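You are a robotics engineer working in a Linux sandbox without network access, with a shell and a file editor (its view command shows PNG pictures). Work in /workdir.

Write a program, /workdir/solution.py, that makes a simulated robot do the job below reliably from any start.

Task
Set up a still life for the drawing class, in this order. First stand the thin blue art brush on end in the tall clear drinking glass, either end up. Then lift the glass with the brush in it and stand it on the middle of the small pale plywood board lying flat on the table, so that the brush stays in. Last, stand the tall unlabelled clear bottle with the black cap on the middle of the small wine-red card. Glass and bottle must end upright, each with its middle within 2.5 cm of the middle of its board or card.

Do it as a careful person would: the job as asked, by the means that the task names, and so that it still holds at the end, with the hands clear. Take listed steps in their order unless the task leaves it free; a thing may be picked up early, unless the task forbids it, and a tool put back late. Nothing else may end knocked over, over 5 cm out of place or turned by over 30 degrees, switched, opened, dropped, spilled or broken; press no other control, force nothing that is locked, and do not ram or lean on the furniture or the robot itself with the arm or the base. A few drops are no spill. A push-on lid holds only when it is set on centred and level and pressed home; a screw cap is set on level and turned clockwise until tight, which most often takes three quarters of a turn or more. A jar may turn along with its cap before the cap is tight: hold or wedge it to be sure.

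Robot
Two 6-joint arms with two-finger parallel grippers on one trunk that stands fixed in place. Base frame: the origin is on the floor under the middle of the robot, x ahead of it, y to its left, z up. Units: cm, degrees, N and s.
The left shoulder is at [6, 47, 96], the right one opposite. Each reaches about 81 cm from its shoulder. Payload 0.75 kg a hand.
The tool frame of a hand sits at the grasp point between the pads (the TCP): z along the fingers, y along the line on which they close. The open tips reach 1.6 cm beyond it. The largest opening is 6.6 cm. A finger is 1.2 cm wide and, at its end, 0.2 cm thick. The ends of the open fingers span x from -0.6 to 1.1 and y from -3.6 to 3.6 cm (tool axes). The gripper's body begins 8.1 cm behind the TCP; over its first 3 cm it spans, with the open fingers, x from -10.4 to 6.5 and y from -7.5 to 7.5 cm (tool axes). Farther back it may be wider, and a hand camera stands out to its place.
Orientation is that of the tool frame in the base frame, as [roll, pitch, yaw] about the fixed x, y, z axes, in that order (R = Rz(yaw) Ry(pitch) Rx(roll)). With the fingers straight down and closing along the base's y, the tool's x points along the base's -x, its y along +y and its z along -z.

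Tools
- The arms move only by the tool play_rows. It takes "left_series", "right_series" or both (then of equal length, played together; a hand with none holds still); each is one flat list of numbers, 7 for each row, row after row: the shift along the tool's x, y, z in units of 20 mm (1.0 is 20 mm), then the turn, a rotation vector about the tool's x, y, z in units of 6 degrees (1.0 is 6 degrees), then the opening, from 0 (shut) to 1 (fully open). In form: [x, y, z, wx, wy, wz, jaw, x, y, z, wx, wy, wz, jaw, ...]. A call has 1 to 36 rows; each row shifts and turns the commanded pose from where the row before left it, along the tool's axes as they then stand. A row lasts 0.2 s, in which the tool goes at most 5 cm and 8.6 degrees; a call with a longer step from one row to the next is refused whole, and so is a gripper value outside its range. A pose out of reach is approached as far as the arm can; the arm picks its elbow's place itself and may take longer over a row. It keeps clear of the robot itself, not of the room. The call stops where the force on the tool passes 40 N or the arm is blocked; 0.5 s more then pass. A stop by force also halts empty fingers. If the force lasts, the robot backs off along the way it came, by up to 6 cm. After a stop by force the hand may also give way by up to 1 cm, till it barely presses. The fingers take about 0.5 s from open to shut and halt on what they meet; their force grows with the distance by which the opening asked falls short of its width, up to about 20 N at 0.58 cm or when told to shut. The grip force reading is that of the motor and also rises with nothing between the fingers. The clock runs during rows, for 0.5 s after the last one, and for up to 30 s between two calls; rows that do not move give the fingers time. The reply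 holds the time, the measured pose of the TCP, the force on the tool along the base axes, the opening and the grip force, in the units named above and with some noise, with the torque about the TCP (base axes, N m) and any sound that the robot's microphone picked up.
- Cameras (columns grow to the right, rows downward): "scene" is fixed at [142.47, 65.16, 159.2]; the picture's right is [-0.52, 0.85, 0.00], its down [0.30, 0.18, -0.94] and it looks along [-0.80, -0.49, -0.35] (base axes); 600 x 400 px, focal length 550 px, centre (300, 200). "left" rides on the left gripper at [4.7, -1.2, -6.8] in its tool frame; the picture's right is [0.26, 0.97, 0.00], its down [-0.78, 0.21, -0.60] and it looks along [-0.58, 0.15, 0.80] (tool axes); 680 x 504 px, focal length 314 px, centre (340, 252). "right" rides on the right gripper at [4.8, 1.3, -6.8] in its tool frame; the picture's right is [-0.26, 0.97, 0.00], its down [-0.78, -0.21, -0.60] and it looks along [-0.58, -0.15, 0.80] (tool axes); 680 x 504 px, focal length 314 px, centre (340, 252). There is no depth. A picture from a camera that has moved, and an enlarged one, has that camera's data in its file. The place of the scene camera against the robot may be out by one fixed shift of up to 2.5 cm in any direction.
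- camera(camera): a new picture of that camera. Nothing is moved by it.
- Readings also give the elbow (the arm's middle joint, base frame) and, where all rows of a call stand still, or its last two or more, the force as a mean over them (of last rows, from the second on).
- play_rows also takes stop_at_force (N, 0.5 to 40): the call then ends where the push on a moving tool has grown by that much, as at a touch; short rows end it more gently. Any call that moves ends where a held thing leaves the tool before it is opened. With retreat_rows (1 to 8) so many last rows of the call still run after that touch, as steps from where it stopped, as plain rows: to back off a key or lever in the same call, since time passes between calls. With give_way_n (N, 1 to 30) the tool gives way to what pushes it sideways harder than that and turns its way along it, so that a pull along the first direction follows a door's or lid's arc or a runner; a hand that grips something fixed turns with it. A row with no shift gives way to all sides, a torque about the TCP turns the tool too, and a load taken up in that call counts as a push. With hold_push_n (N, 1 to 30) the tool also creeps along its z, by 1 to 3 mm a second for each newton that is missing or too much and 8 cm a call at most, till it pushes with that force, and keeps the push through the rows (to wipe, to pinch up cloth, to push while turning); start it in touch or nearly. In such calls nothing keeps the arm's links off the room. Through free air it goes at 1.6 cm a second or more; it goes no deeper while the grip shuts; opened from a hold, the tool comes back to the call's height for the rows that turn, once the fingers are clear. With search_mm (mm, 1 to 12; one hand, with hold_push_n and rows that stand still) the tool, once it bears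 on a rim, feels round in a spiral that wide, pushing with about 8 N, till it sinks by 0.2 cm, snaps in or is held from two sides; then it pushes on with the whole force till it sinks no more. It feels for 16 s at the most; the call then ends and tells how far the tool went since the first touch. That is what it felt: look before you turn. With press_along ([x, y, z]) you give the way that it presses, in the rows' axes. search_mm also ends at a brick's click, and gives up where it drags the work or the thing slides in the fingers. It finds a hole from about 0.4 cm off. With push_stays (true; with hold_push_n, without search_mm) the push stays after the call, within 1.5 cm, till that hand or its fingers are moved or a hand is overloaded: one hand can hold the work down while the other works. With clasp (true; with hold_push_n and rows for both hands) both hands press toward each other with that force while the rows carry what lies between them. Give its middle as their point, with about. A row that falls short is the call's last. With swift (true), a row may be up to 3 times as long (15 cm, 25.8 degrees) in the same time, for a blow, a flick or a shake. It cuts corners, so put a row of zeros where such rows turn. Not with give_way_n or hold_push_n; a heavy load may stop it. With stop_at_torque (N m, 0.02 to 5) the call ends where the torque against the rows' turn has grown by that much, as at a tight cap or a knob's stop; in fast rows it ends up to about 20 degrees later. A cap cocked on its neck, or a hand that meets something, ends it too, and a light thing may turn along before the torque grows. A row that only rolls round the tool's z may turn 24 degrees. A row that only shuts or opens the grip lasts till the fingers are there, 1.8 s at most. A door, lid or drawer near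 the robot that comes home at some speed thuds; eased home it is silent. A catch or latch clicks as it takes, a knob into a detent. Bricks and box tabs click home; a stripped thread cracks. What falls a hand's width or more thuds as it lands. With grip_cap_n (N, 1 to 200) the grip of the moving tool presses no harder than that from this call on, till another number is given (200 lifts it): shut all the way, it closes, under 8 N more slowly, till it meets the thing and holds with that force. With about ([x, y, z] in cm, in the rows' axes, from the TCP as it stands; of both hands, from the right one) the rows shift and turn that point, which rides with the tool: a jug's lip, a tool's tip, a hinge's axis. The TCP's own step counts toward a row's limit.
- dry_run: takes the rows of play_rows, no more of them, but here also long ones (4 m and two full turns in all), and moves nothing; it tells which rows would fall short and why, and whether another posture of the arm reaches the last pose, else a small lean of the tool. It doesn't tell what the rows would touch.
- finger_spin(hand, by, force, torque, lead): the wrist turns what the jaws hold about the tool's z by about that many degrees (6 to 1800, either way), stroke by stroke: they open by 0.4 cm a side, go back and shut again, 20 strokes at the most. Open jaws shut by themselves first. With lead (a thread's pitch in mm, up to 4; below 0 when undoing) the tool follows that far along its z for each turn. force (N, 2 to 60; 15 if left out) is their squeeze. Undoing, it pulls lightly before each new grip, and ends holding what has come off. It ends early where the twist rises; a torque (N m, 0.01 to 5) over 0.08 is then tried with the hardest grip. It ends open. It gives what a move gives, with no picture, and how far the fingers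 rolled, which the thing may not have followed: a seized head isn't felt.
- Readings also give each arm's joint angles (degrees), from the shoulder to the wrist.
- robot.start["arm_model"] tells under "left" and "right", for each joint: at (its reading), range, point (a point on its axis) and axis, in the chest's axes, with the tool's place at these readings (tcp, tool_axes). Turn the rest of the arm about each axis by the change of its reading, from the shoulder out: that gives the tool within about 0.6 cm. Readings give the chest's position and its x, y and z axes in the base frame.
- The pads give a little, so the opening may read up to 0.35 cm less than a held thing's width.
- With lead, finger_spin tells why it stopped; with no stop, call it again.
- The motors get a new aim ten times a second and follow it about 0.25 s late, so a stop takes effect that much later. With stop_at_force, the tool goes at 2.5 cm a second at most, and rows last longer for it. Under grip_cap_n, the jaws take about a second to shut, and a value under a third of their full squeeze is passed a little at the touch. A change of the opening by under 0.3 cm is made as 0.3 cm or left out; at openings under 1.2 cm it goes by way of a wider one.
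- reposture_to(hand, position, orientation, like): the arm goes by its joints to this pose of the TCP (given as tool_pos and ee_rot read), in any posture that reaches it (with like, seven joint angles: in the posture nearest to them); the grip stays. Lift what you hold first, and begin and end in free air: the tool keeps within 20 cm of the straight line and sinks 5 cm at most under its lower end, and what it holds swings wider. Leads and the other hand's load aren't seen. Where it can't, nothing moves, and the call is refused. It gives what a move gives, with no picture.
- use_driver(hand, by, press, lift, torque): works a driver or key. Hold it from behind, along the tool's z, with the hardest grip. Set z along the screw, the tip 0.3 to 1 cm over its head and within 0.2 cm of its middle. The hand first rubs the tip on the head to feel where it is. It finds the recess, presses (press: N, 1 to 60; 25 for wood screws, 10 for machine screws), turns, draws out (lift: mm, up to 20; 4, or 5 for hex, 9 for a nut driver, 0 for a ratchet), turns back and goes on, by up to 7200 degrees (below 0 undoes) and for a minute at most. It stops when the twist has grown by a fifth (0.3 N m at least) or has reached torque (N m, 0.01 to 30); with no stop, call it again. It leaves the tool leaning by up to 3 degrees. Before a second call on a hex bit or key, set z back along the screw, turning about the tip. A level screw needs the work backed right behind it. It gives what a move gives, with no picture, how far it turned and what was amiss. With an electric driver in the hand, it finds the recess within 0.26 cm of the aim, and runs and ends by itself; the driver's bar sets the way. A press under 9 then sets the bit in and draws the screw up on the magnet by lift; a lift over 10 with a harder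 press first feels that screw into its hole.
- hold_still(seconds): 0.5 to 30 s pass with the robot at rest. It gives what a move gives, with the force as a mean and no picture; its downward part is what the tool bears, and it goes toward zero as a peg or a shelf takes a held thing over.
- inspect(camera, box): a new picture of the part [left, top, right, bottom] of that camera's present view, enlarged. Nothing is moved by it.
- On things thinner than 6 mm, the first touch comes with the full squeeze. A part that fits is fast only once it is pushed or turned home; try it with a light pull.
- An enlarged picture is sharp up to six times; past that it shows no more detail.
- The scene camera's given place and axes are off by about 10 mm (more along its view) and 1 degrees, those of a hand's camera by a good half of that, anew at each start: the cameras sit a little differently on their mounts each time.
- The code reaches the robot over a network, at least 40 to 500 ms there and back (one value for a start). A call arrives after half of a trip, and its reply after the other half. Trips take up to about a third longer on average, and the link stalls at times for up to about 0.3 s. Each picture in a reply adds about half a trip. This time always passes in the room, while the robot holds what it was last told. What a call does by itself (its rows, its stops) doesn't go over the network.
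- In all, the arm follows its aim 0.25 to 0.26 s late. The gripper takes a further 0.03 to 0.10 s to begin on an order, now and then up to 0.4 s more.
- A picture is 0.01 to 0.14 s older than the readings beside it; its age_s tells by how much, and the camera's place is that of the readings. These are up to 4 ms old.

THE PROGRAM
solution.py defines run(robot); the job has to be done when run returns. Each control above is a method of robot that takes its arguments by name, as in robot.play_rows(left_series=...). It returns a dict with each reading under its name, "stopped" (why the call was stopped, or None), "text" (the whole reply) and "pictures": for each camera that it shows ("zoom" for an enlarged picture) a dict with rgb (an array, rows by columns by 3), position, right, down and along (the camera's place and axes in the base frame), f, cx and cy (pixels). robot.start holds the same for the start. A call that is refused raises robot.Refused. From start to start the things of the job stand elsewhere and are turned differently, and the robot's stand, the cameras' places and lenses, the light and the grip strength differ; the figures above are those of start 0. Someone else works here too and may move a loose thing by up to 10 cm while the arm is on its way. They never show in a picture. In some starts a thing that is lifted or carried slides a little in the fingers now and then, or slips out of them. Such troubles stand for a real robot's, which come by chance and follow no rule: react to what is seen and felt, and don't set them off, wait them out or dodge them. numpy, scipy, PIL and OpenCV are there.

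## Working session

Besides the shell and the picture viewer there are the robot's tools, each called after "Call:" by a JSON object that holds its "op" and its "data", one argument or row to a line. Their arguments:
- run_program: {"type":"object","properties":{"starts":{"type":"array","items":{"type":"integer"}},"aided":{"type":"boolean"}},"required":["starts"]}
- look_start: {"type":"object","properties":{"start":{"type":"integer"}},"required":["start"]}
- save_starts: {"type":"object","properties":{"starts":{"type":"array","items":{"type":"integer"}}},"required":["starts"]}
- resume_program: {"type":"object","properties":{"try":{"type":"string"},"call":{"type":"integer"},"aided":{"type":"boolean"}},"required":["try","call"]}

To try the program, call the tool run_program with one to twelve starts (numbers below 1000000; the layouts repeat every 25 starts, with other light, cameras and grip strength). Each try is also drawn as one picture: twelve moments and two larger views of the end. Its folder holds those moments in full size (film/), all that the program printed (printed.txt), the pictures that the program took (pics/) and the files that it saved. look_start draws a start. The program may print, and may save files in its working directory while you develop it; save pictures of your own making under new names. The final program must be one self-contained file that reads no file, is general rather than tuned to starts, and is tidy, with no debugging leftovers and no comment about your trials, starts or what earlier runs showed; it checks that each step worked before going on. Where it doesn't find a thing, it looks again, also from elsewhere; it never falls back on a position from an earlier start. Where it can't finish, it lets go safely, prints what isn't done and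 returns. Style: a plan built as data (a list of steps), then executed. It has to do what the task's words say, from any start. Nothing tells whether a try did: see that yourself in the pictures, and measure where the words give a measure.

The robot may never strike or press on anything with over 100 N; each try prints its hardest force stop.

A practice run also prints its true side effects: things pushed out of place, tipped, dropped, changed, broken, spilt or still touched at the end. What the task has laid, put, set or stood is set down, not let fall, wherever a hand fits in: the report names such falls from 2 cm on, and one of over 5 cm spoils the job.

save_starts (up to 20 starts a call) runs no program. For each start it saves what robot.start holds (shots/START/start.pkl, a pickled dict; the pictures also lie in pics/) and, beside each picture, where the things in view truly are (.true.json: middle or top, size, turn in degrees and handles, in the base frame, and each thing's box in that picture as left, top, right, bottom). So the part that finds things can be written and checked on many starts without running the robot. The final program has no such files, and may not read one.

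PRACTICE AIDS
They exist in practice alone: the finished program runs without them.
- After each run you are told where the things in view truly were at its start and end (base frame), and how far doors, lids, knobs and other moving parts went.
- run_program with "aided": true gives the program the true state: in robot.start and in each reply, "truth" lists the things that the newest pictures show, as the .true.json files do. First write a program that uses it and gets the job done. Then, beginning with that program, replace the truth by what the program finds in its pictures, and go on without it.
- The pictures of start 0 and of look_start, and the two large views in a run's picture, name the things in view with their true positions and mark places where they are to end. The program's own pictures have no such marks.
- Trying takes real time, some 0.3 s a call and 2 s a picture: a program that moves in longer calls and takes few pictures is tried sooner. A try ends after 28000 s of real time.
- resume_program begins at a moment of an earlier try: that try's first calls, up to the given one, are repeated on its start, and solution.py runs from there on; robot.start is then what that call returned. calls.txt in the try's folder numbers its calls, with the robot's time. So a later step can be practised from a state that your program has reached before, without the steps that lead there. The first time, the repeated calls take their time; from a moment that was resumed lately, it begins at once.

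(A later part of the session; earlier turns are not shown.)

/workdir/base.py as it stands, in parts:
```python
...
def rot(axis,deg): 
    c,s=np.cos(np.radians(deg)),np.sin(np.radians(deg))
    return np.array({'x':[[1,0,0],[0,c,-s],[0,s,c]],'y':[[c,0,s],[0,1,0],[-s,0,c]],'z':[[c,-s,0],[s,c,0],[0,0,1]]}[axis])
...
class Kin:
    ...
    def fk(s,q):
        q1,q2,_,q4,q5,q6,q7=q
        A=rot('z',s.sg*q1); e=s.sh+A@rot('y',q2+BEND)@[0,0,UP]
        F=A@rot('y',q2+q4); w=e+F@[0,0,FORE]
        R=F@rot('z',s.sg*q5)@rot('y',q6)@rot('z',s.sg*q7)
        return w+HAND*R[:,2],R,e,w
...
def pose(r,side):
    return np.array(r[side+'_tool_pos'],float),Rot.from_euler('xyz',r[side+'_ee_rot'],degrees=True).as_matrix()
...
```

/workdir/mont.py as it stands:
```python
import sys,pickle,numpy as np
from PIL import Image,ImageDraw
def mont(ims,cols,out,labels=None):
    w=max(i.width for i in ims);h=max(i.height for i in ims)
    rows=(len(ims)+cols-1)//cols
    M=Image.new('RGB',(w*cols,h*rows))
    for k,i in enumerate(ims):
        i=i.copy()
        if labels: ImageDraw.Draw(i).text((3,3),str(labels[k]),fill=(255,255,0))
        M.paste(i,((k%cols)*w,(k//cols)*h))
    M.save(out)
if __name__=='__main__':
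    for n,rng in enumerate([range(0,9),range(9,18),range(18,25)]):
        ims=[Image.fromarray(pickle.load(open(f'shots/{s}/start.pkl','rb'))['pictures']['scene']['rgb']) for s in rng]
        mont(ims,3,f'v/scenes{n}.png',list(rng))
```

Call:
{"op": "run_program", "data": {
  "starts": [0,4,12],
  "aided": true
}}

```text
start 0: the program ran to its end; ended at 177 s after 88 calls; force stops 0; side effects: none; picture: runs/004_start0/film.png
truly, at the start (base frame, cm): art brush middle [61.5, -28.0, 90.5], turned 131.0 degrees; tall glass middle [45.2, -28.2, 97.5], turned -54.0 degrees; rough plywood blank middle [55.5, -5.3, 90.9], turned 3.0 degrees; drawing ink bottle middle [61.5, 12.9, 101.4], turned -41.0 degrees; book cover board middle [45.7, 14.1, 90.1], turned -173.0 degrees
truly, at the end (base frame, cm): art brush middle [61.5, -28.0, 90.5], turned 131.0 degrees; tall glass middle [45.2, -28.2, 97.5], turned -54.0 degrees; rough plywood blank middle [55.5, -5.3, 90.9], turned 3.0 degrees; drawing ink bottle middle [61.5, 12.9, 101.4], turned -41.0 degrees; book cover board middle [45.7, 14.1, 90.1], turned -173.0 degrees
truly, parts that move: lino brayer roller turns from 0 (shut) to 360 (open) degrees: -4 at the start, -4 to -4 on the way, -4 at the end
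.4, -15.4] None False
right 7 err [ 0.55  0.4  -1.36] [-0.6  1.3 -0.6] [-0.1  1.9  0.  -0.5  0.1  0.1  0.6] [17.3, 15.1, 13.9] None False
right 8 err [-0.51 -0.3   1.35] [ 0.7 -1.2  0.4] [-0.  -1.5  0.   0.1  0.2  0.2 -0.4] [-22.7, -12.8, -17.7] None False
right 9 err [ 0.26  0.41 -0.76] [-0.4  0.7 -1. ] [ 0.1  1.6  0.  -0.6 -0.3  0.5  1.3] [5.3, 14.1, 5.7] None False
right 10 err [ 0.27 -0.31  0.28] [ 0.4 -0.4  0.9] [-1.2  0.7  0.  -0.8  0.8  1.7 -1.7] [12.2, 4.5, 2.9] None False
right 11 err [-0.25  0.02 -0.65] [-0.5  0.7 -1.1] [ 1.   0.4  0.   0.5 -1.2  1.   2.4] [1.5, 1.4, -6.7] None False
right 12 err [ 0.18 -0.13  1.55] [ 1.4 -1.2  0. ] [-0.2 -1.4  0.  -0.9  0.1  0.3 -0.9] [-0.3, 0.1, 7.3] None False
right 13 err [ 0.08  0.58 -0.7 ] [-0.5  0.9  0. ] [ 0.7  1.4  0.  -0.1 -1.1 -0.1  1.7] [6.1, 8.5, 5.4] None False
left 0 err [-0.14  0.21 -0.24] [0.9 0.4 0.1] [ 0.1 -0.2  0.   0.7 -0.3  0.5 -0.1] [-15.3, 17.1, -19.0] None False
left 1 err [ 0.16 -0.18  0.31] [-0.9 -0.2  0.5] [-0.1  0.4  0.  -0.9 -0.  -0.2  0.7] [5.4, -6.6, 9.1] None False
left 2 err [ 0.19 -0.38 -0.8 ] [ 1.6  0.6 -0.4] [ 0.1  1.5  0.  -0.5 -0.   0.5 -0.7] [8.3, -13.2, 9.4] None False
left 3 err [-0.42  0.57  0.78] [-1.1 -0.7 -0.6] [-0.6 -1.9  0.   1.6  1.1 -0.6 -1.1] [-19.7, 12.5, -19.7] None False
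left 4 err [ 0.44 -0.25 -1.2 ] [1.  1.2 1. ] [-0.2  2.   0.  -1.   0.1  0.7  0.7] [12.1, -15.4, 5.0] None False
left 5 err [-0.14  0.08  0.53] [-0.5 -0.8 -0. ] [ 0.4 -0.6  0.   0.1 -0.6  0.6  0.3] [5.2, -14.2, -0.2] None False
left 6 err [-0.42  0.29  0.53] [-0.1 -0.4 -1. ] [ 0.3 -1.5  0.   1.  -0.1 -0.3 -0.6] [-5.2, 14.8, -5.4] None False
left 7 err [ 0.04  0.08 -0.14] [-0.3  0.2  0.3] [-0.2 -0.1  0.   0.7  0.4 -0.4 -0.1] [-19.4, 8.4, -16.4] None False
left 8 err [ 0.53 -0.32 -0.71] [0.5 0.7 0.7] [-0.3  1.5  0.  -0.5 -0.1 -0.2  0.5] [9.9, -11.5, 7.2] None False
left 9 err [-0.42  0.32  0.74] [-0.6 -0.8 -0.5] [-0.5 -1.   0.   0.3  0.7  0.5 -0.8] [-20.2, 2.2, -10.3] None False
left 10 err [ 0.51 -0.16 -0.61] [0.4 1.3 0.6] [-0.2  1.5  0.  -0.8  0.   0.4  0.6] [14.2, -7.3, 7.6] None False
left 11 err [-0.42  0.37  0.68] [ 0.1 -0.9 -0.3] [ 0.5 -1.4  0.   0.7 -0.7  0.3 -0. ] [-6.9, 14.0, -6.2] None False
left 12 err [ 0.26 -0.43 -0.27] [-0.1 -0.1  0.7] [ 0.1  1.4  0.  -0.5 -1.1 -0.1  1.8] [3.6, -13.1, 3.8] None False
left 13 err [-0.31  0.26  0.27] [-0.3 -0.5 -0.5] [-0.2 -1.   0.   1.1  0.6 -0.4 -1. ] [-16.3, 8.7, -12.5] None False
dict_keys(['stopped', 'text', 'taken', 'truth', 'pictures']) taken

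start 4: the program ran to its end; ended at 174 s after 88 calls; force stops 0; side effects: none; picture: runs/004_start4/film.png
truly, at the start (base frame, cm): art brush middle [64.0, -30.1, 90.5], turned 53.0 degrees; tall glass middle [55.5, -14.7, 97.5], turned -132.0 degrees; rough plywood blank middle [53.5, 6.3, 90.9], turned 67.0 degrees; drawing ink bottle middle [58.7, 34.3, 101.4], turned 12.0 degrees; book cover board middle [46.5, 29.8, 90.1], turned 3.0 degrees; lid middle [58.7, 34.3, 112.3], turned 12.0 degrees
truly, at the end (base frame, cm): art brush middle [64.0, -30.1, 90.5], turned 53.0 degrees; tall glass middle [55.5, -14.7, 97.5], turned -132.0 degrees; rough plywood blank middle [53.5, 6.3, 90.9], turned 67.0 degrees; drawing ink bottle middle [58.7, 34.3, 101.4], turned 12.0 degrees; book cover board middle [46.5, 29.8, 90.1], turned 3.0 degrees; lid middle [58.7, 34.3, 112.3], turned 12.0 degrees
 [3.7, 15.9, -1.7] None False
right 7 err [-0.01 -0.27  0.17] [ 1.6  1.  -0.6] [-0.5 -0.6  0.   0.4  1.2 -0.7  0.4] [7.1, 12.7, 1.4] None False
right 8 err [-0.12 -0.59  0.94] [ 0.4 -1.3  0.8] [ 0.3 -1.8  0.   0.8 -0.8  0.1 -0.7] [-0.1, -13.0, -5.2] None False
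right 9 err [-0.3   0.01 -0.37] [ 0.   0.7 -0.7] [ 0.4 -0.   0.   0.5 -0.6  0.3  1.6] [-8.9, -14.3, -6.5] None False
right 10 err [0.15 0.15 0.17] [ 0.1 -0.1  0.1] [-0.   0.8  0.  -1.5  0.1  0.7 -0. ] [-17.3, -15.6, -12.5] None False
right 11 err [ 0.3   0.26 -1.4 ] [-1.1  0.6 -0.8] [-0.3  2.   0.  -0.5  0.3  0.2  0.4] [3.2, 17.5, -2.2] None False
right 12 err [-0.28 -0.4   1.39] [ 1.2 -0.4  0.4] [-0.3 -1.6  0.   0.6  1.   0.2 -0.8] [-18.7, -18.1, -10.9] None False
right 13 err [0.02 0.19 0.4 ] [ 1.2  0.4 -0.5] [-0.1  0.5  0.  -1.6  0.4  0.5  0.3] [0.4, 1.4, 4.8] None False
left 0 err [-0.46  0.17 -0.04] [0.5 0.5 0.2] [-0.  -0.6  0.   0.6 -0.5  0.5  0.3] [-13.4, 0.7, -9.4] None False
left 1 err [ 0.18 -0.28  0.44] [ 0.1 -1.2 -0.8] [ 0.4  0.2  0.  -1.1  0.   0.  -0.6] [2.5, -0.1, 7.1] None False
left 2 err [ 0.33  0.03 -0.8 ] [-0.5  1.1 -0.2] [ 0.3  1.5  0.   0.1  0.  -0.3 -0.3] [12.8, 6.8, 2.3] None False
left 3 err [-0.16 -0.12  0.52] [ 0.1 -0.3  1.2] [ 0.5  0.7  0.  -2.3 -0.6  1.1  1.6] [-16.7, 10.1, -23.5] None False
left 4 err [ 0.18 -0.29 -0.22] [0.3 0.7 0.3] [ 0.3  1.1  0.  -0.5 -0.2  0.2  0.7] [6.8, -5.3, 6.1] None False
left 5 err [-0.42  0.51 -0.09] [-0.3 -0.3 -0.4] [ 1.3 -1.3  0.   1.3 -0.6  0.7  0.8] [2.3, 8.5, -9.0] None False
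left 6 err [-0.02 -0.35  0.68] [ 0.  -0.8 -0.2] [ 0.8 -0.   0.  -1.  -1.1  0.6  0.8] [-0.8, -1.0, 7.5] None False
left 7 err [ 0.27 -0.25 -0.64] [ 0.4  0.8 -0.1] [-1.   0.9  0.   0.2  0.9 -1.1 -0.7] [5.6, -11.3, 5.5] None False
left 8 err [-0.09  0.38 -0.45] [-0.2  1.2  0.1] [-1.2  0.3  0.   0.4  0.9  1.  -1. ] [-0.7, -0.7, -8.1] None False
left 9 err [-0.37  0.08  1.  ] [-0.1 -1.7 -0.3] [-0.2 -1.1  0.  -0.3  0.3 -0.  -0.6] [-14.5, -1.6, -12.4] None False
left 10 err [ 0.32 -0.37 -0.53] [0.6 0.7 0.8] [-0.5  1.7  0.  -1.2  0.6  0.4 -0.1] [4.1, -15.4, 2.8] None False
left 11 err [0.04 0.15 0.4 ] [-0.5 -0.1 -0.4] [-1.2 -0.5  0.  -0.2  5.9 -0.4 -6.2] [7.4, -7.5, 5.6] None False
left 12 err [-0.33  0.35  0.05] [-0.7 -0.   0.2] [ 0.  -1.2  0.   1.3  0.3 -0.6  0.5] [-5.6, 13.2, -8.6] None False
left 13 err [ 0.45 -0.15 -0.34] [ 0.3  0.9 -0.9] [ 0.4  1.7  0.  -1.1 -0.4  0.6 -0.1] [12.8, 1.8, 5.4] None False
dict_keys(['stopped', 'text', 'taken', 'truth', 'pictures']) taken

start 12: the program ran to its end; ended at 173 s after 88 calls; force stops 0; side effects: none; picture: runs/004_start12/film.png
truly, at the start (base frame, cm): art brush middle [61.6, -37.4, 90.5], turned 89.0 degrees; tall glass middle [51.8, -29.8, 97.5], turned 46.0 degrees; rough plywood blank middle [57.7, -10.7, 90.9], turned 162.0 degrees; drawing ink bottle middle [59.6, 8.3, 101.4], turned -27.0 degrees; book cover board middle [49.7, 22.7, 90.1], turned -60.0 degrees
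truly, at the end (base frame, cm): art brush middle [61.6, -37.4, 90.5], turned 89.0 degrees; tall glass middle [51.8, -29.8, 97.5], turned 46.0 degrees; rough plywood blank middle [57.7, -10.7, 90.9], turned 162.0 degrees; drawing ink bottle middle [59.6, 8.3, 101.4], turned -27.0 degrees; book cover board middle [49.7, 22.7, 90.1], turned -60.0 degrees
truly, parts that move: lino brayer roller turns from 0 (shut) to 360 (open) degrees: -4 at the start, -4 to -4 on the way, -4 at the end
 None False
right 7 err [-0.04  0.21 -0.09] [ 0.3  0.3 -0.4] [ 0.2  0.4  0.  -0.5  0.1  0.2  0.5] [-18.3, -20.2, -14.2] None False
right 8 err [ 0.49 -0.09 -0.44] [-0.6  0.6  0.6] [-0.7  1.4  0.  -0.8  0.2  1.  -1.2] [12.1, 5.2, 3.7] None False
right 9 err [-0.12 -0.32  0.92] [ 0.7 -0.4 -0.7] [-0.  -0.7  0.  -0.4 -0.2  0.5  0.6] [-10.8, -16.5, -13.2] None False
right 10 err [-0.18  0.23 -0.  ] [-0.2 -0.3  0.3] [ 0.5  0.3  0.  -0.5 -0.3  0.3 -0.1] [-22.6, -18.0, -14.6] None False
right 11 err [ 0.47  0.4  -1.8 ] [-0.8  1.6 -0.3] [-0.1  1.6  0.   0.6  0.4 -0.6  0.3] [15.6, 13.4, 8.5] None False
right 12 err [ 0.   -0.09  0.53] [-0.1 -1.3 -0. ] [ 0.5 -0.2  0.  -0.3 -1.3  0.9  0.1] [2.2, 13.2, 4.4] None False
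right 13 err [-0.71 -0.56  0.52] [ 1.3  0.2 -0.2] [ 0.1 -2.   0.   1.5  0.3 -0.3  0.8] [-7.4, -8.4, -4.9] None False
left 0 err [-0.06  0.1  -0.17] [0.8 0.1 0.4] [ 0.2  0.1  0.   0.1 -0.6  0.5  0.2] [-15.9, 16.7, -18.2] None False
left 1 err [ 0.61 -0.51 -1.87] [1.  1.3 0.3] [-0.4  2.1  0.  -0.2  0.4 -0.3  0.1] [15.4, -19.5, 10.9] None False
left 2 err [-0.24  0.15  0.57] [ 0.1 -0.2 -0.2] [ 0.3 -0.5  0.  -0.5 -0.1  0.8 -0.4] [8.2, -11.1, 9.3] None False
left 3 err [-0.33  0.53  1.1 ] [-1.  -1.1 -0.5] [-0.6 -1.6  0.   0.7  0.6 -0.2 -0.9] [-20.1, 12.0, -19.0] None False
left 4 err [ 0.44 -0.56 -1.51] [0.7 1.4 0.8] [-0.1  2.6  0.  -1.2  0.4  0.4  0.6] [12.4, -15.1, 5.0] None False
left 5 err [-0.01  0.13  0.52] [-0.6 -0.8  0.4] [ 0.3 -0.4  0.   0.1 -0.8  0.8  0.8] [4.3, -13.8, -0.6] None False
left 6 err [-0.64  0.34  0.86] [-0.3 -0.7 -1.2] [ 0.6 -2.   0.   1.3 -0.3 -0.3 -0.7] [-5.9, 12.7, -5.0] None False
left 7 err [0.09 0.12 0.03] [-0.3 -0.   0.1] [-0.3 -0.   0.   0.1  0.3 -0.1 -0.2] [-18.2, 8.0, -16.1] None False
left 8 err [ 0.52 -0.4  -0.84] [0.6 1.2 1. ] [-0.   2.   0.  -0.9 -0.2  0.4  1. ] [10.1, -11.2, 6.6] None False
left 9 err [-0.4   0.43  0.89] [-0.7 -1.2 -0.5] [-0.6 -1.2  0.   0.4  0.8  0.4 -1.2] [-17.6, 1.7, -10.9] None False
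left 10 err [ 0.58 -0.22 -0.89] [-0.6  2.   0.1] [ 0.1  1.8  0.  -0.8  0.3  0.4  0.9] [17.4, -0.5, 6.7] None False
left 11 err [-0.22  0.38  0.99] [ 0.1 -1.5  0.4] [ 0.1 -1.6  0.   0.7 -0.9 -0.4 -0. ] [-21.0, 11.2, -12.4] None False
left 12 err [ 0.32 -0.2  -0.62] [0.7 1.1 0.5] [-0.1  1.4  0.  -0.6  0.1  0.5  0.4] [8.9, -8.2, 5.7] None False
left 13 err [-0.6   0.29  0.36] [-1.  -0.8 -0. ] [ 1.2 -1.1  0.   0.9 -1.4  0.5  1.6] [-0.4, 10.7, -7.0] None False
dict_keys(['stopped', 'text', 'taken', 'truth', 'pictures']) taken
```

```bash
cd /workdir && cat > show1.py <<'E'
from mont import *
import cv2,sys
from base import *
st,log=pickle.load(open(sys.argv[1],'rb'))
T={t['name']:t for t in st['truth']}
def proj(c,P):
    d=np.atleast_2d(P)-c['position']; z=d@c['along']
    return np.c_[c['cx']+c['f']*(d@c['right'])/z,c['cy']+c['f']*(d@c['down'])/z]
ims=[]
for side,r,c in log[int(sys.argv[2]):int(sys.argv[3])]:
    pic=c['pictures'][side]; im=pic['rgb'].copy()
    for n in ('rough plywood blank','book cover board'):
        t=T[n]; P=np.array([[a*t['size'][0]/2,b*t['size'][1]/2,0] for a,b in((1,1),(1,-1),(-1,-1),(-1,1))])@rot('z',t['yaw']).T+[*t['centre'][:2],t['foot_top_z'][1]]
        cv2.polylines(im,[proj(pic,P).round().astype(np.int32)],True,(255,0,0),1)
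    ims.append(Image.fromarray(im))
mont(ims,3,'v/a.png')
E
python3 show1.py runs/004_start4/log.pkl 0 9
```

```text
(no output)
```

View /workdir/v/a.png

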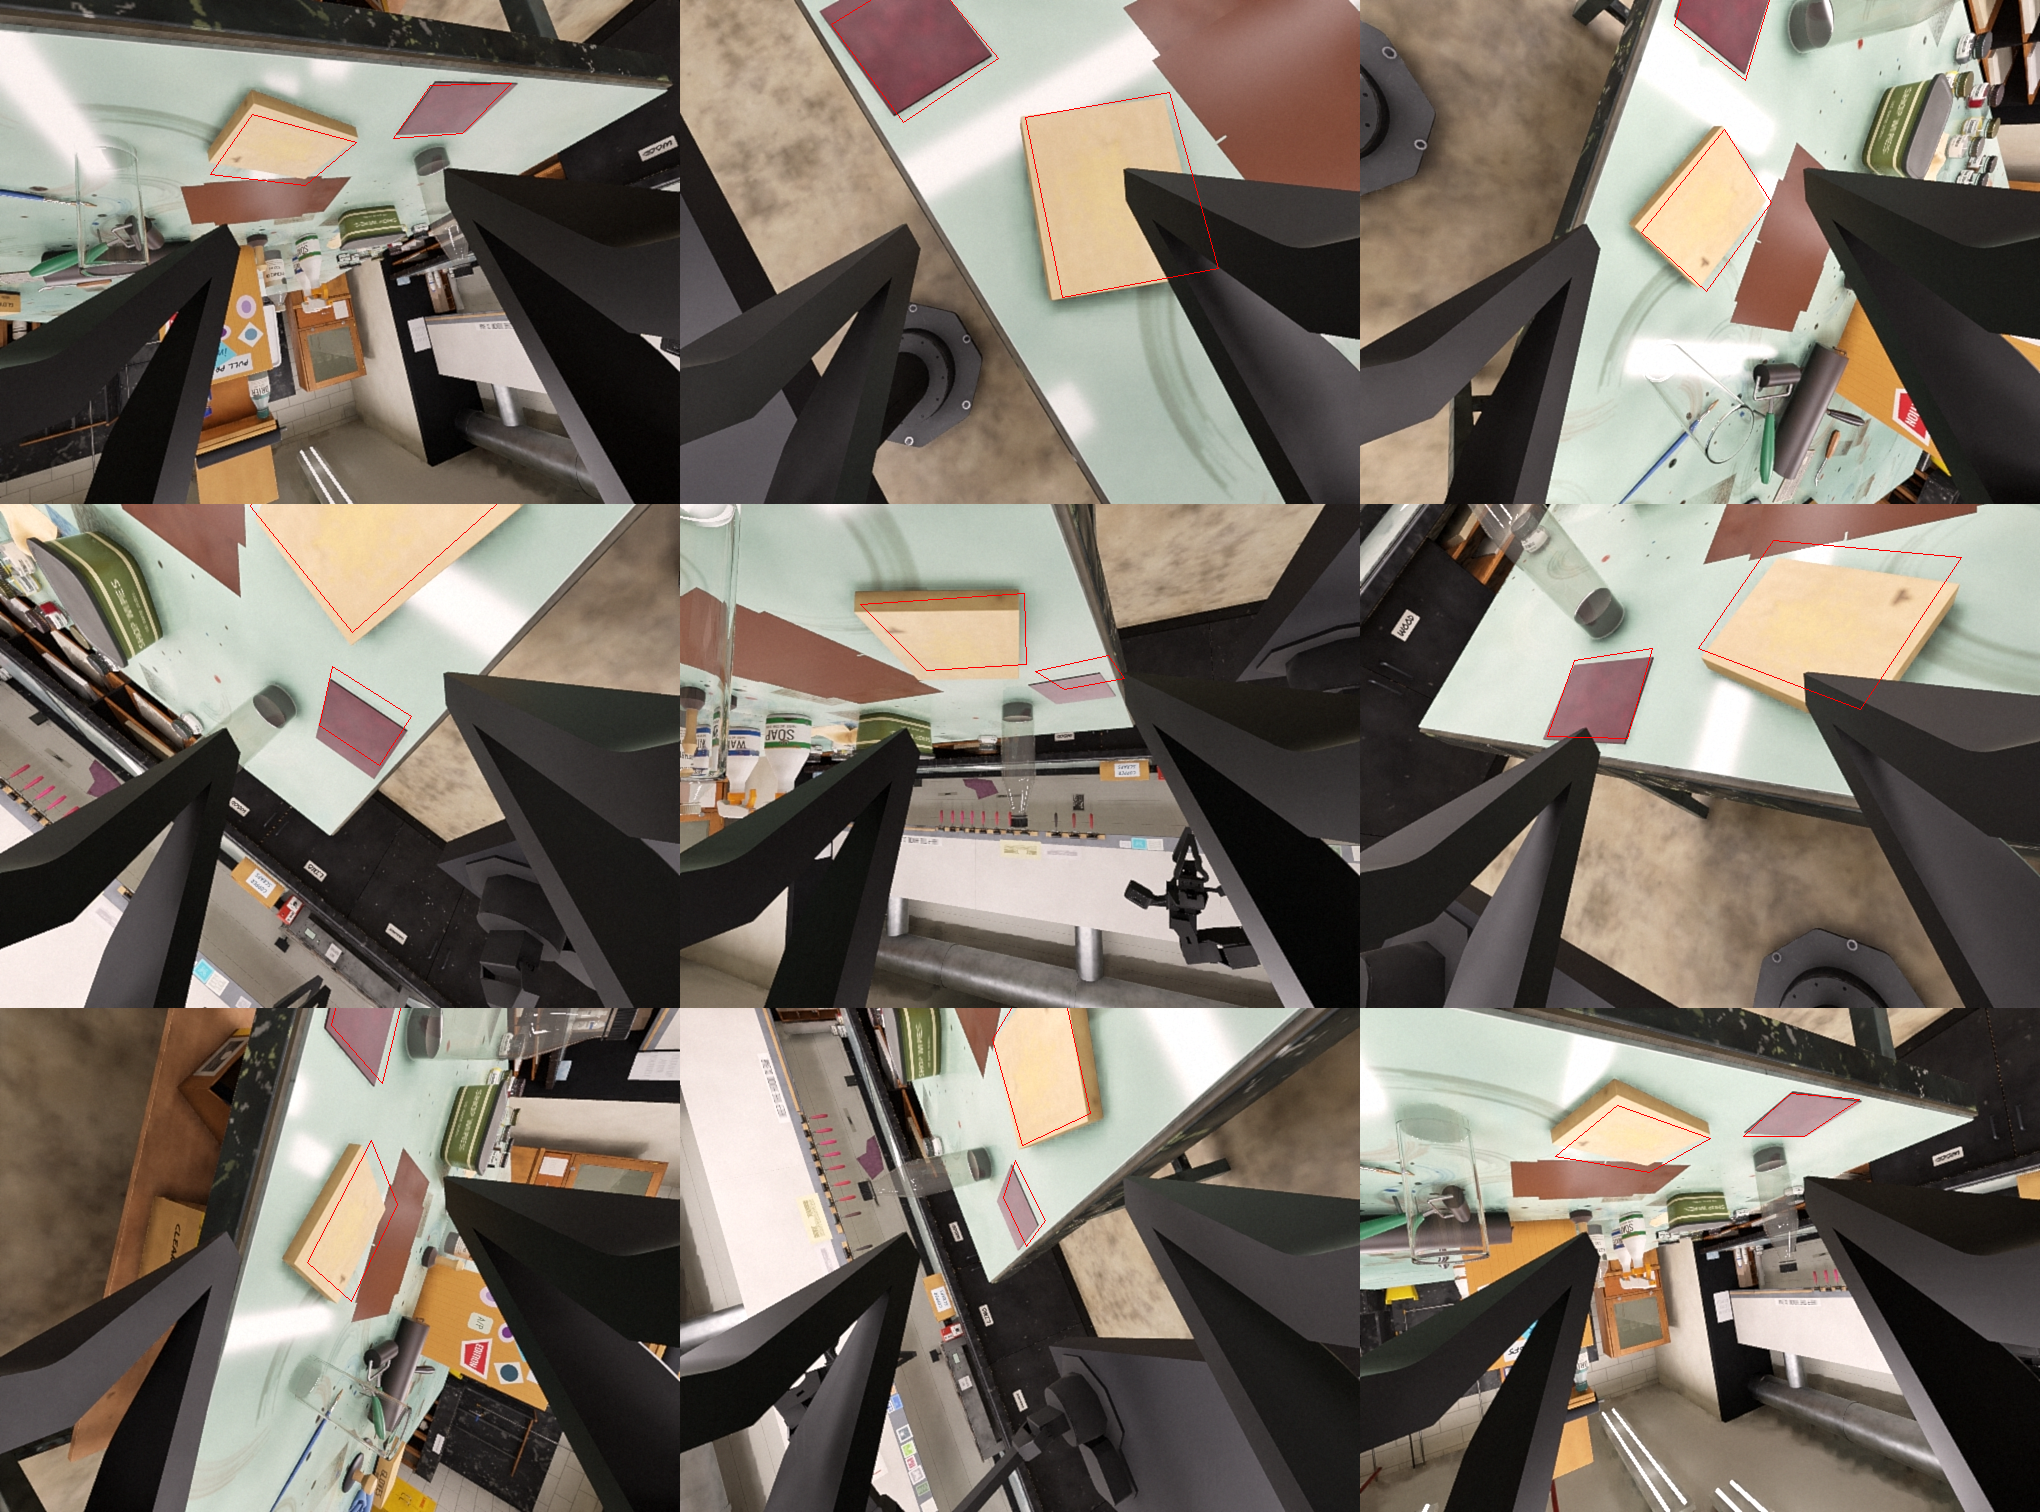

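```bash
cd /workdir && cat > calib1.py <<'E'
import cv2,sys,pickle
from base import *
from scipy.optimize import least_squares
from scipy.ndimage import map_coordinates,gaussian_filter
def camR(c): 
    U,_,V=np.linalg.svd(np.c_[c['right'],c['down'],c['along']]); return U@V
def proj(c,pos,R,P):
    d=(np.atleast_2d(P)-pos)@R
    return np.c_[c['cx']+c['f']*d[:,0]/d[:,2],c['cy']+c['f']*d[:,1]/d[:,2]]
def corners(t):
    return np.array([[a*t['size'][0]/2,b*t['size'][1]/2,z] for z in t['foot_top_z'] for a,b in((1,1),(1,-1),(-1,-1),(-1,1))])@rot('z',t['yaw']).T+[*t['centre'][:2],0]
def solve(c,T):
    im=c['rgb'].astype(float)+4; L=np.log(im); rg=gaussian_filter(L[...,0]-L[...,1],0.7); dark=cv2.erode(im.max(2),np.ones((5,5)))
    p0,R0=c['position'],camR(c)
    green=np.percentile(rg[dark>120],10)
    objs=[corners(T[n]) for n in('rough plywood blank','book cover board')]
    def cam(x): return p0+x[:3],Rot.from_rotvec(np.radians(x[3:])).as_matrix()@R0
    x=np.zeros(6)
    for span in(25,18,10,6,4,3):
        pos,R=cam(x); P=[];N=[];U=[];W=[]
        for k,C in enumerate(objs):
            if ((C-pos)@R[:,2]).min()<3: continue
            uv=proj(c,pos,R,C); h=cv2.convexHull(uv.astype(np.float32),returnPoints=False).ravel()
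            for a,b in zip(h,np.roll(h,-1)):
                e=uv[b]-uv[a]; n=np.array([e[1],-e[0]])/np.linalg.norm(e)
                if n@(uv[a]-uv.mean(0))<0:n=-n
                if np.linalg.norm(e)<12: continue
                for t in np.linspace(.1,.9,14):
                    X=C[a]+(C[b]-C[a])*t; u=proj(c,pos,R,X)[0]
                    if not(4<u[0]<675 and 4<u[1]<499):continue
                    s=np.arange(-span-2,span+2.01,.5); q=u+s[:,None]*n
                    v=map_coordinates(rg,q[:,::-1].T,order=1,mode='nearest'); dk=map_coordinates(dark,q[:,::-1].T,order=0,mode='nearest')
                    g=(v[:-8]-v[8:])*(v[8:]<green+0.09)*(np.minimum(dk[:-8],dk[8:])>45)
                    g=np.minimum(g,0.15)*np.exp(-(s[4:-4]/span)**2)
                    i=g.argmax()
                    if g[i]<0.04:continue
                    seg=slice(max(i-1,0),i+10); vv=v[seg]; ii=im[...,0]-im[...,1]
                    vv=map_coordinates(ii,q[seg,::-1].T,order=1,mode='nearest')
                    d=np.maximum(vv[:-1]-vv[1:],0)**2; sm=(s[seg][:-1]+.25)
                    if d.sum()<=0: continue
                    P.append(X);N.append(n);U.append(u+n*(d@sm)/d.sum());W.append(k)
        if len(P)<20:return None
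        P,N,U,W=map(np.array,(P,N,U,W))
        def res(x):
            return np.r_[((proj(c,*cam(x),P)-U)*N).sum(1),x[:3]/3,x[3:]/8]
        o=least_squares(res,x,loss='cauchy',f_scale=max(span/5,0.7)); x=o.x
    r=res(x)[:-6]; good=abs(r)<1
    cov=np.linalg.inv(o.jac.T@o.jac)
    return x,good.sum(),good[W==0].sum(),good[W==1].sum(),np.median(abs(r)),np.sqrt(np.diag(cov)),o.jac.T@o.jac
if __name__=='__main__':
  out=[]
  for f in sys.argv[1:]:
    st,log=pickle.load(open(f,'rb')); T={t['name']:t for t in st['truth']}
    print(f)
    for side,r,c in log:
        pic=c['pictures'][side]; s=solve(pic,T)
        if s is None: print(side,'none');continue
        p,R=pose(r,side); x=s[0]; dR=Rot.from_rotvec(np.radians(x[3:])).as_matrix()
        tcp=pic['position']+x[:3]+dR@(p-pic['position'])-p
        ok=s[2]>25 and s[3]>20
        if ok: out.append((f,side,r,pic,s))
        if ok: print(side[0],np.array(r[side+'_joint angles'])[[0,1,3,4,5,6]].round().astype(int),'tcp',tcp.round(1),'rot',x[3:].round(1),'tool',(R.T@x[3:]).round(1),s[2:4],round(s[4],2),s[5][3:].max().round(1))
  pickle.dump(out,open('calib.pkl','wb'))
E
python3 calib1.py runs/004_start*/log.pkl | sed 's/np.int64//g'
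```

```text
runs/004_start0/log.pkl
r [ 22  -1  75  25  84 -44] tcp [-0.6  0.2 -0.6] rot [ 0.2 -2.9  0.5] tool [ 1.9 -1.2 -1.9] ((49), (38)) 0.24 0.5
r [ 75 -12 117 -68  46 -85] tcp [-0.6  0.5 -0.6] rot [ 0.7 -2.8  3. ] tool [ 2.8  2.3 -1.9] ((44), (45)) 0.34 0.5
r [ 56  16  69 -10  60 119] tcp [-0.6  1.  -0.4] rot [ 1.9 -2.9  2.2] tool [-3.2  1.6 -2.1] ((42), (22)) 0.21 0.7
r [ 61   5  91 -22  52  46] tcp [-0.9  1.  -0.8] rot [ 0.7 -2.1  2.1] tool [-1.2 -2.  -2. ] ((69), (41)) 0.3 0.3
r [ 68   4 107 -70  40 -76] tcp [-0.5  0.8 -0.3] rot [ 0.1 -2.1  2.6] tool [ 2.3  1.4 -1.9] ((59), (38)) 0.36 0.7
r [42 25 46 14 84 54] tcp [-1.   0.8 -0.9] rot [ 2.  -3.2  1.4] tool [-2.7 -1.8 -2.4] ((45), (29)) 0.17 0.4
r [ 44  16  56  -2  79 -90] tcp [-0.3 -0.2 -0.7] rot [ 1.4 -3.8  1.3] tool [ 3.8  0.8 -1.8] ((30), (45)) 0.41 0.7
r [ 32  26  39  18  95 -39] tcp [-0.7  0.3 -0.7] rot [ 0.7 -2.7  0.8] tool [ 1.9 -1.3 -1.8] ((74), (37)) 0.31 0.5
r [  69   -7  102  -46   46 -127] tcp [-0.5  0.3 -0.7] rot [ 2.  -3.6  3.2] tool [ 2.1  4.4 -1.9] ((33), (43)) 0.43 0.7
r [ 15 -17 117  59  58   7] tcp [-0.7  0.7 -0.3] rot [-0.4 -3.3 -0.4] tool [-0.5 -2.1 -2.6] ((54), (28)) 0.34 0.8
r [ 67 -16 121 -45  35  64] tcp [-1.2  1.2 -0.8] rot [ 0.1 -1.8  2.2] tool [-1.3 -1.4 -2.1] ((60), (45)) 0.24 0.3
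r [  55  -31  126  -28   24 -141] tcp [-0.4  0.4 -0.1] rot [ 1.7 -4.1  2.2] tool [ 1.9  4.  -2.3] ((48), (47)) 0.36 0.6
l [ 50  17  42  -6 102   2] tcp [-1.7 -0.3  0.6] rot [0.  2.4 2.3] tool [ 0.9  1.9 -2.5] ((39), (45)) 0.16 0.7
l [  56   18   54  -18   77 -159] tcp [-0.2  0.3  0.6] rot [-0.4  2.6  2.6] tool [-0.1 -2.3 -3. ] ((53), (37)) 0.17 1.1
l [ 61  -8  92 -28  67 -47] tcp [-0.9  1.2  0.4] rot [-1.1  4.   3.6] tool [ 3.5  0.3 -4.3] ((41), (35)) 0.2 0.8
l [35 14 48 18 92 71] tcp [-0.3 -0.6  1.9] rot [-0.4  4.   1.3] tool [-1.4  2.5 -3.1] ((51), (44)) 0.23 0.6
l [ 54   6  89 -16  56  22] tcp [-1.2  0.4  0. ] rot [-1.2  3.3  4.1] tool [ 0.3  2.3 -4.9] ((49), (41)) 0.24 0.3
l [ 72 -16 131 -87  41 -73] tcp [0.5 2.  0.4] rot [-2.   2.7  4.9] tool [ 3.6 -1.4 -4.6] ((62), (45)) 0.16 0.3
l [ 69   3 100 -49  57  -8] tcp [-0.8  1.6 -0.5] rot [-1.4  2.9  4.9] tool [ 2.4  2.6 -4.7] ((60), (29)) 0.19 0.3
l [27 11 58 26 90 43] tcp [-0.5 -0.3  2.1] rot [-0.9  3.9  1.3] tool [ 0.2  2.7 -3.3] ((49), (50)) 0.19 0.6
l [ 53 -13 103 -10  53  24] tcp [-1.4  0.2  0.3] rot [-1.2  3.8  3.8] tool [ 0.1  2.2 -5. ] ((48), (56)) 0.21 0.3
l [11 13 69 50 82 96] tcp [1.5 0.7 2.3] rot [-2.6  4.9  0.5] tool [-2.4  2.6 -4.4] ((52), (51)) 0.28 0.5
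l [  34  -14  104    7   48 -100] tcp [-0.1  1.6  0.6] rot [-3.1  4.8  2.5] tool [ 1.5 -2.3 -5.6] ((44), (39)) 0.17 0.4
l [ 59   2  93 -24  47 129] tcp [-0.2  0.2  0.4] rot [-1.   3.3  4. ] tool [-2.2 -0.9 -4.7] ((35), (48)) 0.22 0.6
l [ 74 -24 128 -48  44  70] tcp [-1.2  0.6 -0.4] rot [-0.9  3.4  5.3] tool [-2.6  2.3 -5.3] ((54), (48)) 0.17 0.3
l [ 32   6  71  17  68 162] tcp [1.1 0.5 1.5] rot [-1.9  5.3  1.5] tool [-3.  -1.6 -4.7] ((42), (34)) 0.16 0.6
runs/004_start12/log.pkl
r [ 80  -8  95 -37  69  68] tcp [ 0.8 -0.3 -0.4] rot [-0.7 -0.3  1.7] tool [-0.6  0.1 -1.7] ((44), (42)) 0.15 0.3
r [ 33  25  49  21  73 160] tcp [-0.  -0.3 -0.8] rot [-0.6 -0.7  1.8] tool [ 0.3 -0.4 -1.9] ((41), (27)) 0.06 0.6
r [ 26  18  65  28  74 -50] tcp [-0.   0.5 -0.1] rot [ 0.3 -0.4  2.5] tool [-1.2 -0.4 -2.2] ((30), (24)) 0.09 0.5
r [ 72  -9 113 -66  45 -87] tcp [ 0.4 -0.3 -0.9] rot [-1.8 -0.7 -0.5] tool [-1.3  0.1 -1.5] ((64), (28)) 0.13 0.3
r [ 21 -16 121  46  41 -75] tcp [0.1 0.6 0.1] rot [-0.1 -0.6  2.2] tool [-1.3 -0.5 -1.8] ((71), (25)) 0.13 0.2
r [  52   18   59  -15   65 -148] tcp [-0.3 -0.5 -1.1] rot [-1.2 -0.9  1.2] tool [-0.3  0.2 -1.8] ((44), (42)) 0.16 0.3
r [ 82 -16 115 -49  57  73] tcp [ 0.8  0.1 -0.1] rot [-1.1 -0.3  0.9] tool [-0.1  0.2 -1.4] ((76), (41)) 0.17 0.2
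r [  55   -5   94  -22   43 -145] tcp [ 0.1 -0.4 -1.1] rot [-1.5 -0.7  0.5] tool [-0.6 -0.2 -1.6] ((56), (28)) 0.15 0.4
l [ 48  25  29  -6 107   2] tcp [-0.2 -0.7  0. ] rot [ 2.5  1.2 -0. ] tool [-0.9  2.6  0.5] ((32), (25)) 0.12 0.6
l [34 21 37 18 96 73] tcp [ 0.3 -0.1  0. ] rot [ 2.   0.8 -1. ] tool [-2.2  0.1  0.8] ((40), (38)) 0.23 0.7
l [ 51  10  84 -15  56  21] tcp [ 0.6 -0.3  0.1] rot [2.1 1.8 0.4] tool [-0.7  2.7  0.2] ((31), (21)) 0.1 0.6
l [26 16 50 26 93 44] tcp [ 0.7 -0.3  0.5] rot [ 1.6  2.  -1.4] tool [-2.   2.1  0.3] ((46), (42)) 0.19 0.5
l [ 50  -9  99 -10  53  23] tcp [ 0.3 -0.5  0.4] rot [2.4 1.8 0.4] tool [-1.2  2.7  0.1] ((56), (33)) 0.17 0.2
l [10 16 63 49 82 98] tcp [ 0.9  0.3 -0.1] rot [ 0.5  1.9 -1.9] tool [-2.8 -0.2 -0.3] ((58), (56)) 0.17 0.4
l [ 47 -18 114  -7  41  11] tcp [ 0.2 -0.6  0.4] rot [2.3 2.  0.5] tool [-0.8  3.  -0. ] ((43), (42)) 0.19 0.2
l [ 80 -14 104 -57  67 -96] tcp [ 0.1  0.5 -0.5] rot [ 1.9 -0.4  2.3] tool [2.9 0.3 0.6] ((44), (27)) 0.16 0.3
runs/004_start4/log.pkl
r [ 82   5  80 -34  66  61] tcp [-0.1 -0.1 -0.7] rot [-1.4 -2.9  1. ] tool [ 1.1 -1.7 -2.6] ((63), (52)) 0.27 0.3
r [ 54  27  57   3  51 162] tcp [ 0.2  0.6 -0.4] rot [-2.7 -2.   1.2] tool [-1.  -1.5 -3.1] ((39), (28)) 0.19 0.8
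r [ 63  19  54  -5  67 108] tcp [-0.2  0.2 -1. ] rot [-1.4 -2.8  0.8] tool [-0.8 -1.8 -2.6] ((56), (23)) 0.24 0.6
r [ 54  33  42  -4  69 -71] tcp [-0.5 -0.4 -0.7] rot [-2.  -3.5  0.2] tool [ 1.5  2.7 -2.5] ((32), (51)) 0.22 0.5
r [ 36  -2 108  43  36 -69] tcp [-0.4  0.2 -0.8] rot [-2.6 -1.5  2.1] tool [-0.4  1.8 -3.2] ((82), (43)) 0.16 0.2
r [ 71  19  84 -62  40 -89] tcp [-0.   0.2 -0.1] rot [-1.2 -3.5  0.9] tool [ 0.1  2.4 -2.9] ((76), (34)) 0.34 0.4
r [ 81  14  86 -52  46 152] tcp [-0.   0.5 -0.4] rot [-1.3 -3.2  1.2] tool [-1.6 -1.  -3.1] ((64), (23)) 0.32 0.5
r [ 56 -16 124 -49  13 -44] tcp [ 0.   0.2 -0.7] rot [-2.  -3.   0.9] tool [ 0.6  0.8 -3.6] ((56), (44)) 0.2 0.5
r [ 83  -5 103 -46  51  66] tcp [-0.1  0.1 -0.2] rot [-1.7 -2.6  1.1] tool [ 0.9 -1.  -2.9] ((77), (43)) 0.23 0.3
r [  62   12   74  -20   47 -149] tcp [-0.3 -0.3 -0.9] rot [-0.9 -4.   0.9] tool [-1.2  2.4 -3.2] ((57), (47)) 0.39 0.6
r [44 22 49 23 76 57] tcp [-0.6  0.1 -1.3] rot [-1.5 -2.8  1.1] tool [ 0.9 -1.6 -2.8] ((54), (30)) 0.23 0.5
r [ 82  11 105 -77  51  -1] tcp [ 0.9  0.1 -1. ] rot [-0.2 -3.9  2.5] tool [ 3.7 -0.5 -2.7] ((41), (50)) 0.27 0.5
r [ 48  32  46  13  69 -14] tcp [-0.5  0.1 -0.9] rot [-2.4 -2.7  0.8] tool [ 2.4  1.  -2.6] ((65), (38)) 0.29 0.4
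r [  85   34   57  -62   70 -113] tcp [-0.2 -0.  -0. ] rot [-0.8 -3.7  0.9] tool [-0.8  3.2 -2. ] ((73), (43)) 0.36 0.4
l [ -1  -5  85  30  89 -69] tcp [-0.7 -0.1  0.8] rot [-3.   1.6  1.6] tool [ 1.3 -2.3 -2.7] ((56), (28)) 0.15 0.3
l [-6 -1 87 51 85 88] tcp [ 1.2 -0.2  1.7] rot [-2.6  2.7  0.5] tool [-1.3  2.1 -2.9] ((56), (56)) 0.19 0.4
l [-28 -14 118  60  78 163] tcp [1.  0.8 0.8] rot [-4.5  0.6  1. ] tool [-3.5 -0.2 -3. ] ((56), (42)) 0.19 0.3
l [ 29  14  33  13 117  52] tcp [-0.8 -1.4  0.5] rot [0.5 1.5 0.7] tool [-0.9  1.1 -1. ] ((56), (42)) 0.19 0.7
l [ 44 -40 130 -10  48  15] tcp [-0.1 -0.  -0.7] rot [-2.4  3.3  2.1] tool [ 1.3  1.5 -4.1] ((44), (35)) 0.27 1.3
l [ 91 -29 116 -59  84 -88] tcp [ 0.   0.9 -0.9] rot [0.2 2.6 3. ] tool [ 2.8 -2.1 -1.8] ((56), (56)) 0.16 0.3
l [ 78 -26 118 -46  62 159] tcp [ 0.2 -0.2 -0.7] rot [0.2 2.8 4. ] tool [-2.6 -2.6 -3.2] ((32), (56)) 0.22 0.3
l [ 15 -28 118  24  59 -30] tcp [-0.9 -0.7  0.2] rot [-3.1  1.7  2.4] tool [ 1.3 -1.  -3.9] ((69), (55)) 0.23 0.2
l [  0   0  75  42  87 120] tcp [ 1.3 -0.2  1.2] rot [-2.5  3.3  0.2] tool [-2.8  0.9 -2.9] ((56), (50)) 0.22 0.5
l [ 76  -3 104 -50  79   9] tcp [-0.4  1.3 -1.5] rot [-1.   1.4  3.5] tool [ 1.4  2.2 -2.8] ((80), (23)) 0.18 0.3
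l [ 45 -40 146 -22  15 105] tcp [ 0.2 -0.2 -0.2] rot [-1.6  2.9  3.9] tool [-1.5 -1.6 -4.6] ((44), (46)) 0.19 0.3
l [ 64   2  83 -30  84  58] tcp [-0.6 -0.2 -1.1] rot [-0.4  1.8  3.2] tool [-1.1  2.1 -2.9] ((66), (47)) 0.33 0.3
l [ -6 -18 112  55  69  94] tcp [ 1.1 -0.   1.6] rot [-3.2  2.3  0.8] tool [-1.1  1.9 -3.4] ((56), (46)) 0.25 0.3
```

```bash
cd /workdir && cat > calib2.py <<'E'
from calib1 import *
np.set_printoptions(suppress=True,linewidth=200,precision=2)
D=pickle.load(open('calib.pkl','rb'))
J=[0,1,3,4,5,6]
def grav(k,q):
    # potential gradient with rough masses
    def V(q):
        p,R,e,w=k.fk(q); return 9.81e-2*(0.8*(e[2]+96)/2+0.75*(e[2]+w[2])/2+0.9*(w+R@[-1.5,0,8])[2])
    return np.array([(V(q+np.eye(7)[j]*0.01)-V(q))/np.radians(0.01) for j in J])
for key in sorted({d[:2] for d in D}):
    G=[d for d in D if d[:2]==key]; k=Kin(key[1])
    for mode in ('off','off+mount','off+mount+sag'):
        def res(x,show=False):
            out=[]
            for f,side,r,pic,s in G:
                q=np.array(r[side+'_joint angles']); p,R,_,_=k.fk(q)
                dq=np.zeros(7);dq[J]=x[:6]
                if 'sag' in mode: dq[J[1:5]]-=x[12:16]*grav(k,q)[1:5]
                p1,R1,_,_=k.fk(q+dq)
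                cp=R.T@(pic['position']-p); 
                m=x[6:12] if 'mount' in mode else np.zeros(6)
                pos=p1+R1@(cp+m[:3]); dR=R1@Rot.from_rotvec(np.radians(m[3:])).as_matrix()@R.T
                e=np.r_[pos-pic['position'],np.degrees(Rot.from_matrix(dR).as_rotvec())]-s[0]
                H=np.linalg.inv(np.linalg.inv(s[6])*0.3+np.diag([.05,.05,.05,.1,.1,.1])**2)
                out.append(e if show else np.linalg.cholesky(H).T@e)
            return np.array(out) if show else np.r_[np.ravel(out),x[:6]/6,x[6:9]/0.5,x[9:12]/0.8,x[12:]/2]
        o=least_squares(res,np.zeros(16),loss='soft_l1')
        print(key[0][5:-8],key[1],len(G),mode.ljust(14),o.x[:6].round(1),o.x[6:12].round(1),o.x[12:].round(2),'rms',np.sqrt((res(o.x,True)**2).mean(0)),round(o.cost))
E
python3 calib2.py
```

```text
004_start0 left 14 off            [-1.4 -1.5  0.7  3.1  1.7  1.9] [0. 0. 0. 0. 0. 0.] [0. 0. 0. 0.] rms [1.2  0.93 0.58 1.03 1.09 0.37] 322
004_start0 left 14 off+mount      [-1.5  1.1 -1.2  3.2  1.9  2.1] [ 0.8 -0.8 -1.3 -0.4 -0.2  0.1] [0. 0. 0. 0.] rms [0.42 0.41 0.31 0.53 0.83 0.12] 85
004_start0 left 14 off+mount+sag  [-1.5  1.5 -2.4  3.3  1.9  2.2] [ 0.8 -0.8 -1.5 -0.4 -0.2  0.1] [-0.03  0.28 -0.94 -0.72] rms [0.4  0.39 0.29 0.58 0.73 0.13] 74
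004_start0 right 12 off            [ 0.9  0.6 -0.6 -0.8 -1.3 -0.6] [0. 0. 0. 0. 0. 0.] [0. 0. 0. 0.] rms [0.8  0.61 0.92 1.08 1.66 0.46] 250
004_start0 right 12 off+mount      [ 0.6 -0.5  0.7 -0.1 -2.2 -0.9] [ 0.3  0.4  0.4  0.1  0.9 -0.1] [0. 0. 0. 0.] rms [0.67 0.35 0.77 0.51 1.69 0.24] 117
004_start0 right 12 off+mount+sag  [ 0.6 -1.7 -0.9 -0.1 -2.4 -1. ] [ 0.3  0.3  0.6  0.1  0.7 -0.1] [0.14 0.49 0.28 0.45] rms [0.65 0.36 0.67 0.52 1.63 0.26] 109
004_start12 left 8 off            [-0.2  1.9 -2.9  0.1  2.8 -0.6] [0. 0. 0. 0. 0. 0.] [0. 0. 0. 0.] rms [0.48 0.5  0.58 0.71 0.92 0.25] 120
004_start12 left 8 off+mount      [-0.4  0.9 -1.2  0.2  2.3 -0.6] [-0.7 -0.7 -0.1 -0.4  0.6  0.1] [0. 0. 0. 0.] rms [0.3  0.38 0.26 0.46 0.6  0.26] 56
004_start12 left 8 off+mount+sag  [-0.3  2.3 -2.9  0.3  2.5 -0.4] [-0.5 -0.6 -0.5 -0.2  0.1  0.1] [-0.09  0.2  -1.45  0.4 ] rms [0.26 0.31 0.21 0.48 0.48 0.16] 47
004_start12 right 8 off            [-0.3  1.  -1.2  0.6  1.2 -2.1] [0. 0. 0. 0. 0. 0.] [0. 0. 0. 0.] rms [0.42 0.42 0.52 0.6  0.6  0.58] 123
004_start12 right 8 off+mount      [-0.3 -0.1  0.   0.5  0.6 -2. ] [-0.5  0.1  0.6 -0.5 -0.1 -0.1] [0. 0. 0. 0.] rms [0.18 0.21 0.19 0.24 0.38 0.36] 28
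004_start12 right 8 off+mount+sag  [-0.3 -0.4 -0.6  0.6  0.5 -2. ] [-0.5  0.1  0.6 -0.5 -0.1 -0.1] [0.03 0.18 0.01 0.04] rms [0.18 0.2  0.18 0.22 0.38 0.35] 27
004_start4 left 13 off            [-1.3  0.9 -1.1  3.2  1.5  1.1] [0. 0. 0. 0. 0. 0.] [0. 0. 0. 0.] rms [0.79 0.67 0.57 0.72 1.07 0.51] 215
004_start4 left 13 off+mount      [-1.4  0.4 -0.6  3.1  1.4  1.3] [ 0.6 -0.6  0.2 -0.5 -0.6  0. ] [0. 0. 0. 0.] rms [0.45 0.37 0.38 0.49 0.82 0.27] 91
004_start4 left 13 off+mount+sag  [-1.4  0.7 -1.5  3.1  1.5  1.3] [ 0.7 -0.6  0.2 -0.4 -0.7  0. ] [-0.03  0.23 -0.49 -0.7 ] rms [0.41 0.35 0.37 0.54 0.69 0.24] 81
004_start4 right 14 off            [ 0.6  0.7 -0.4 -2.1  0.6 -1. ] [0. 0. 0. 0. 0. 0.] [0. 0. 0. 0.] rms [0.53 0.32 0.64 0.66 1.15 0.39] 149
004_start4 right 14 off+mount      [ 0.6  0.2  0.  -2.2  0.5 -0.8] [ 0.   0.2  0.3  0.1  0.5 -0. ] [0. 0. 0. 0.] rms [0.48 0.27 0.62 0.54 1.06 0.41] 78
004_start4 right 14 off+mount+sag  [ 0.7  0.2  1.  -2.2  0.6 -0.8] [ 0.   0.2  0.3  0.1  0.5 -0. ] [-0.   -0.24  0.1  -0.3 ] rms [0.48 0.27 0.61 0.56 1.04 0.42] 77
```

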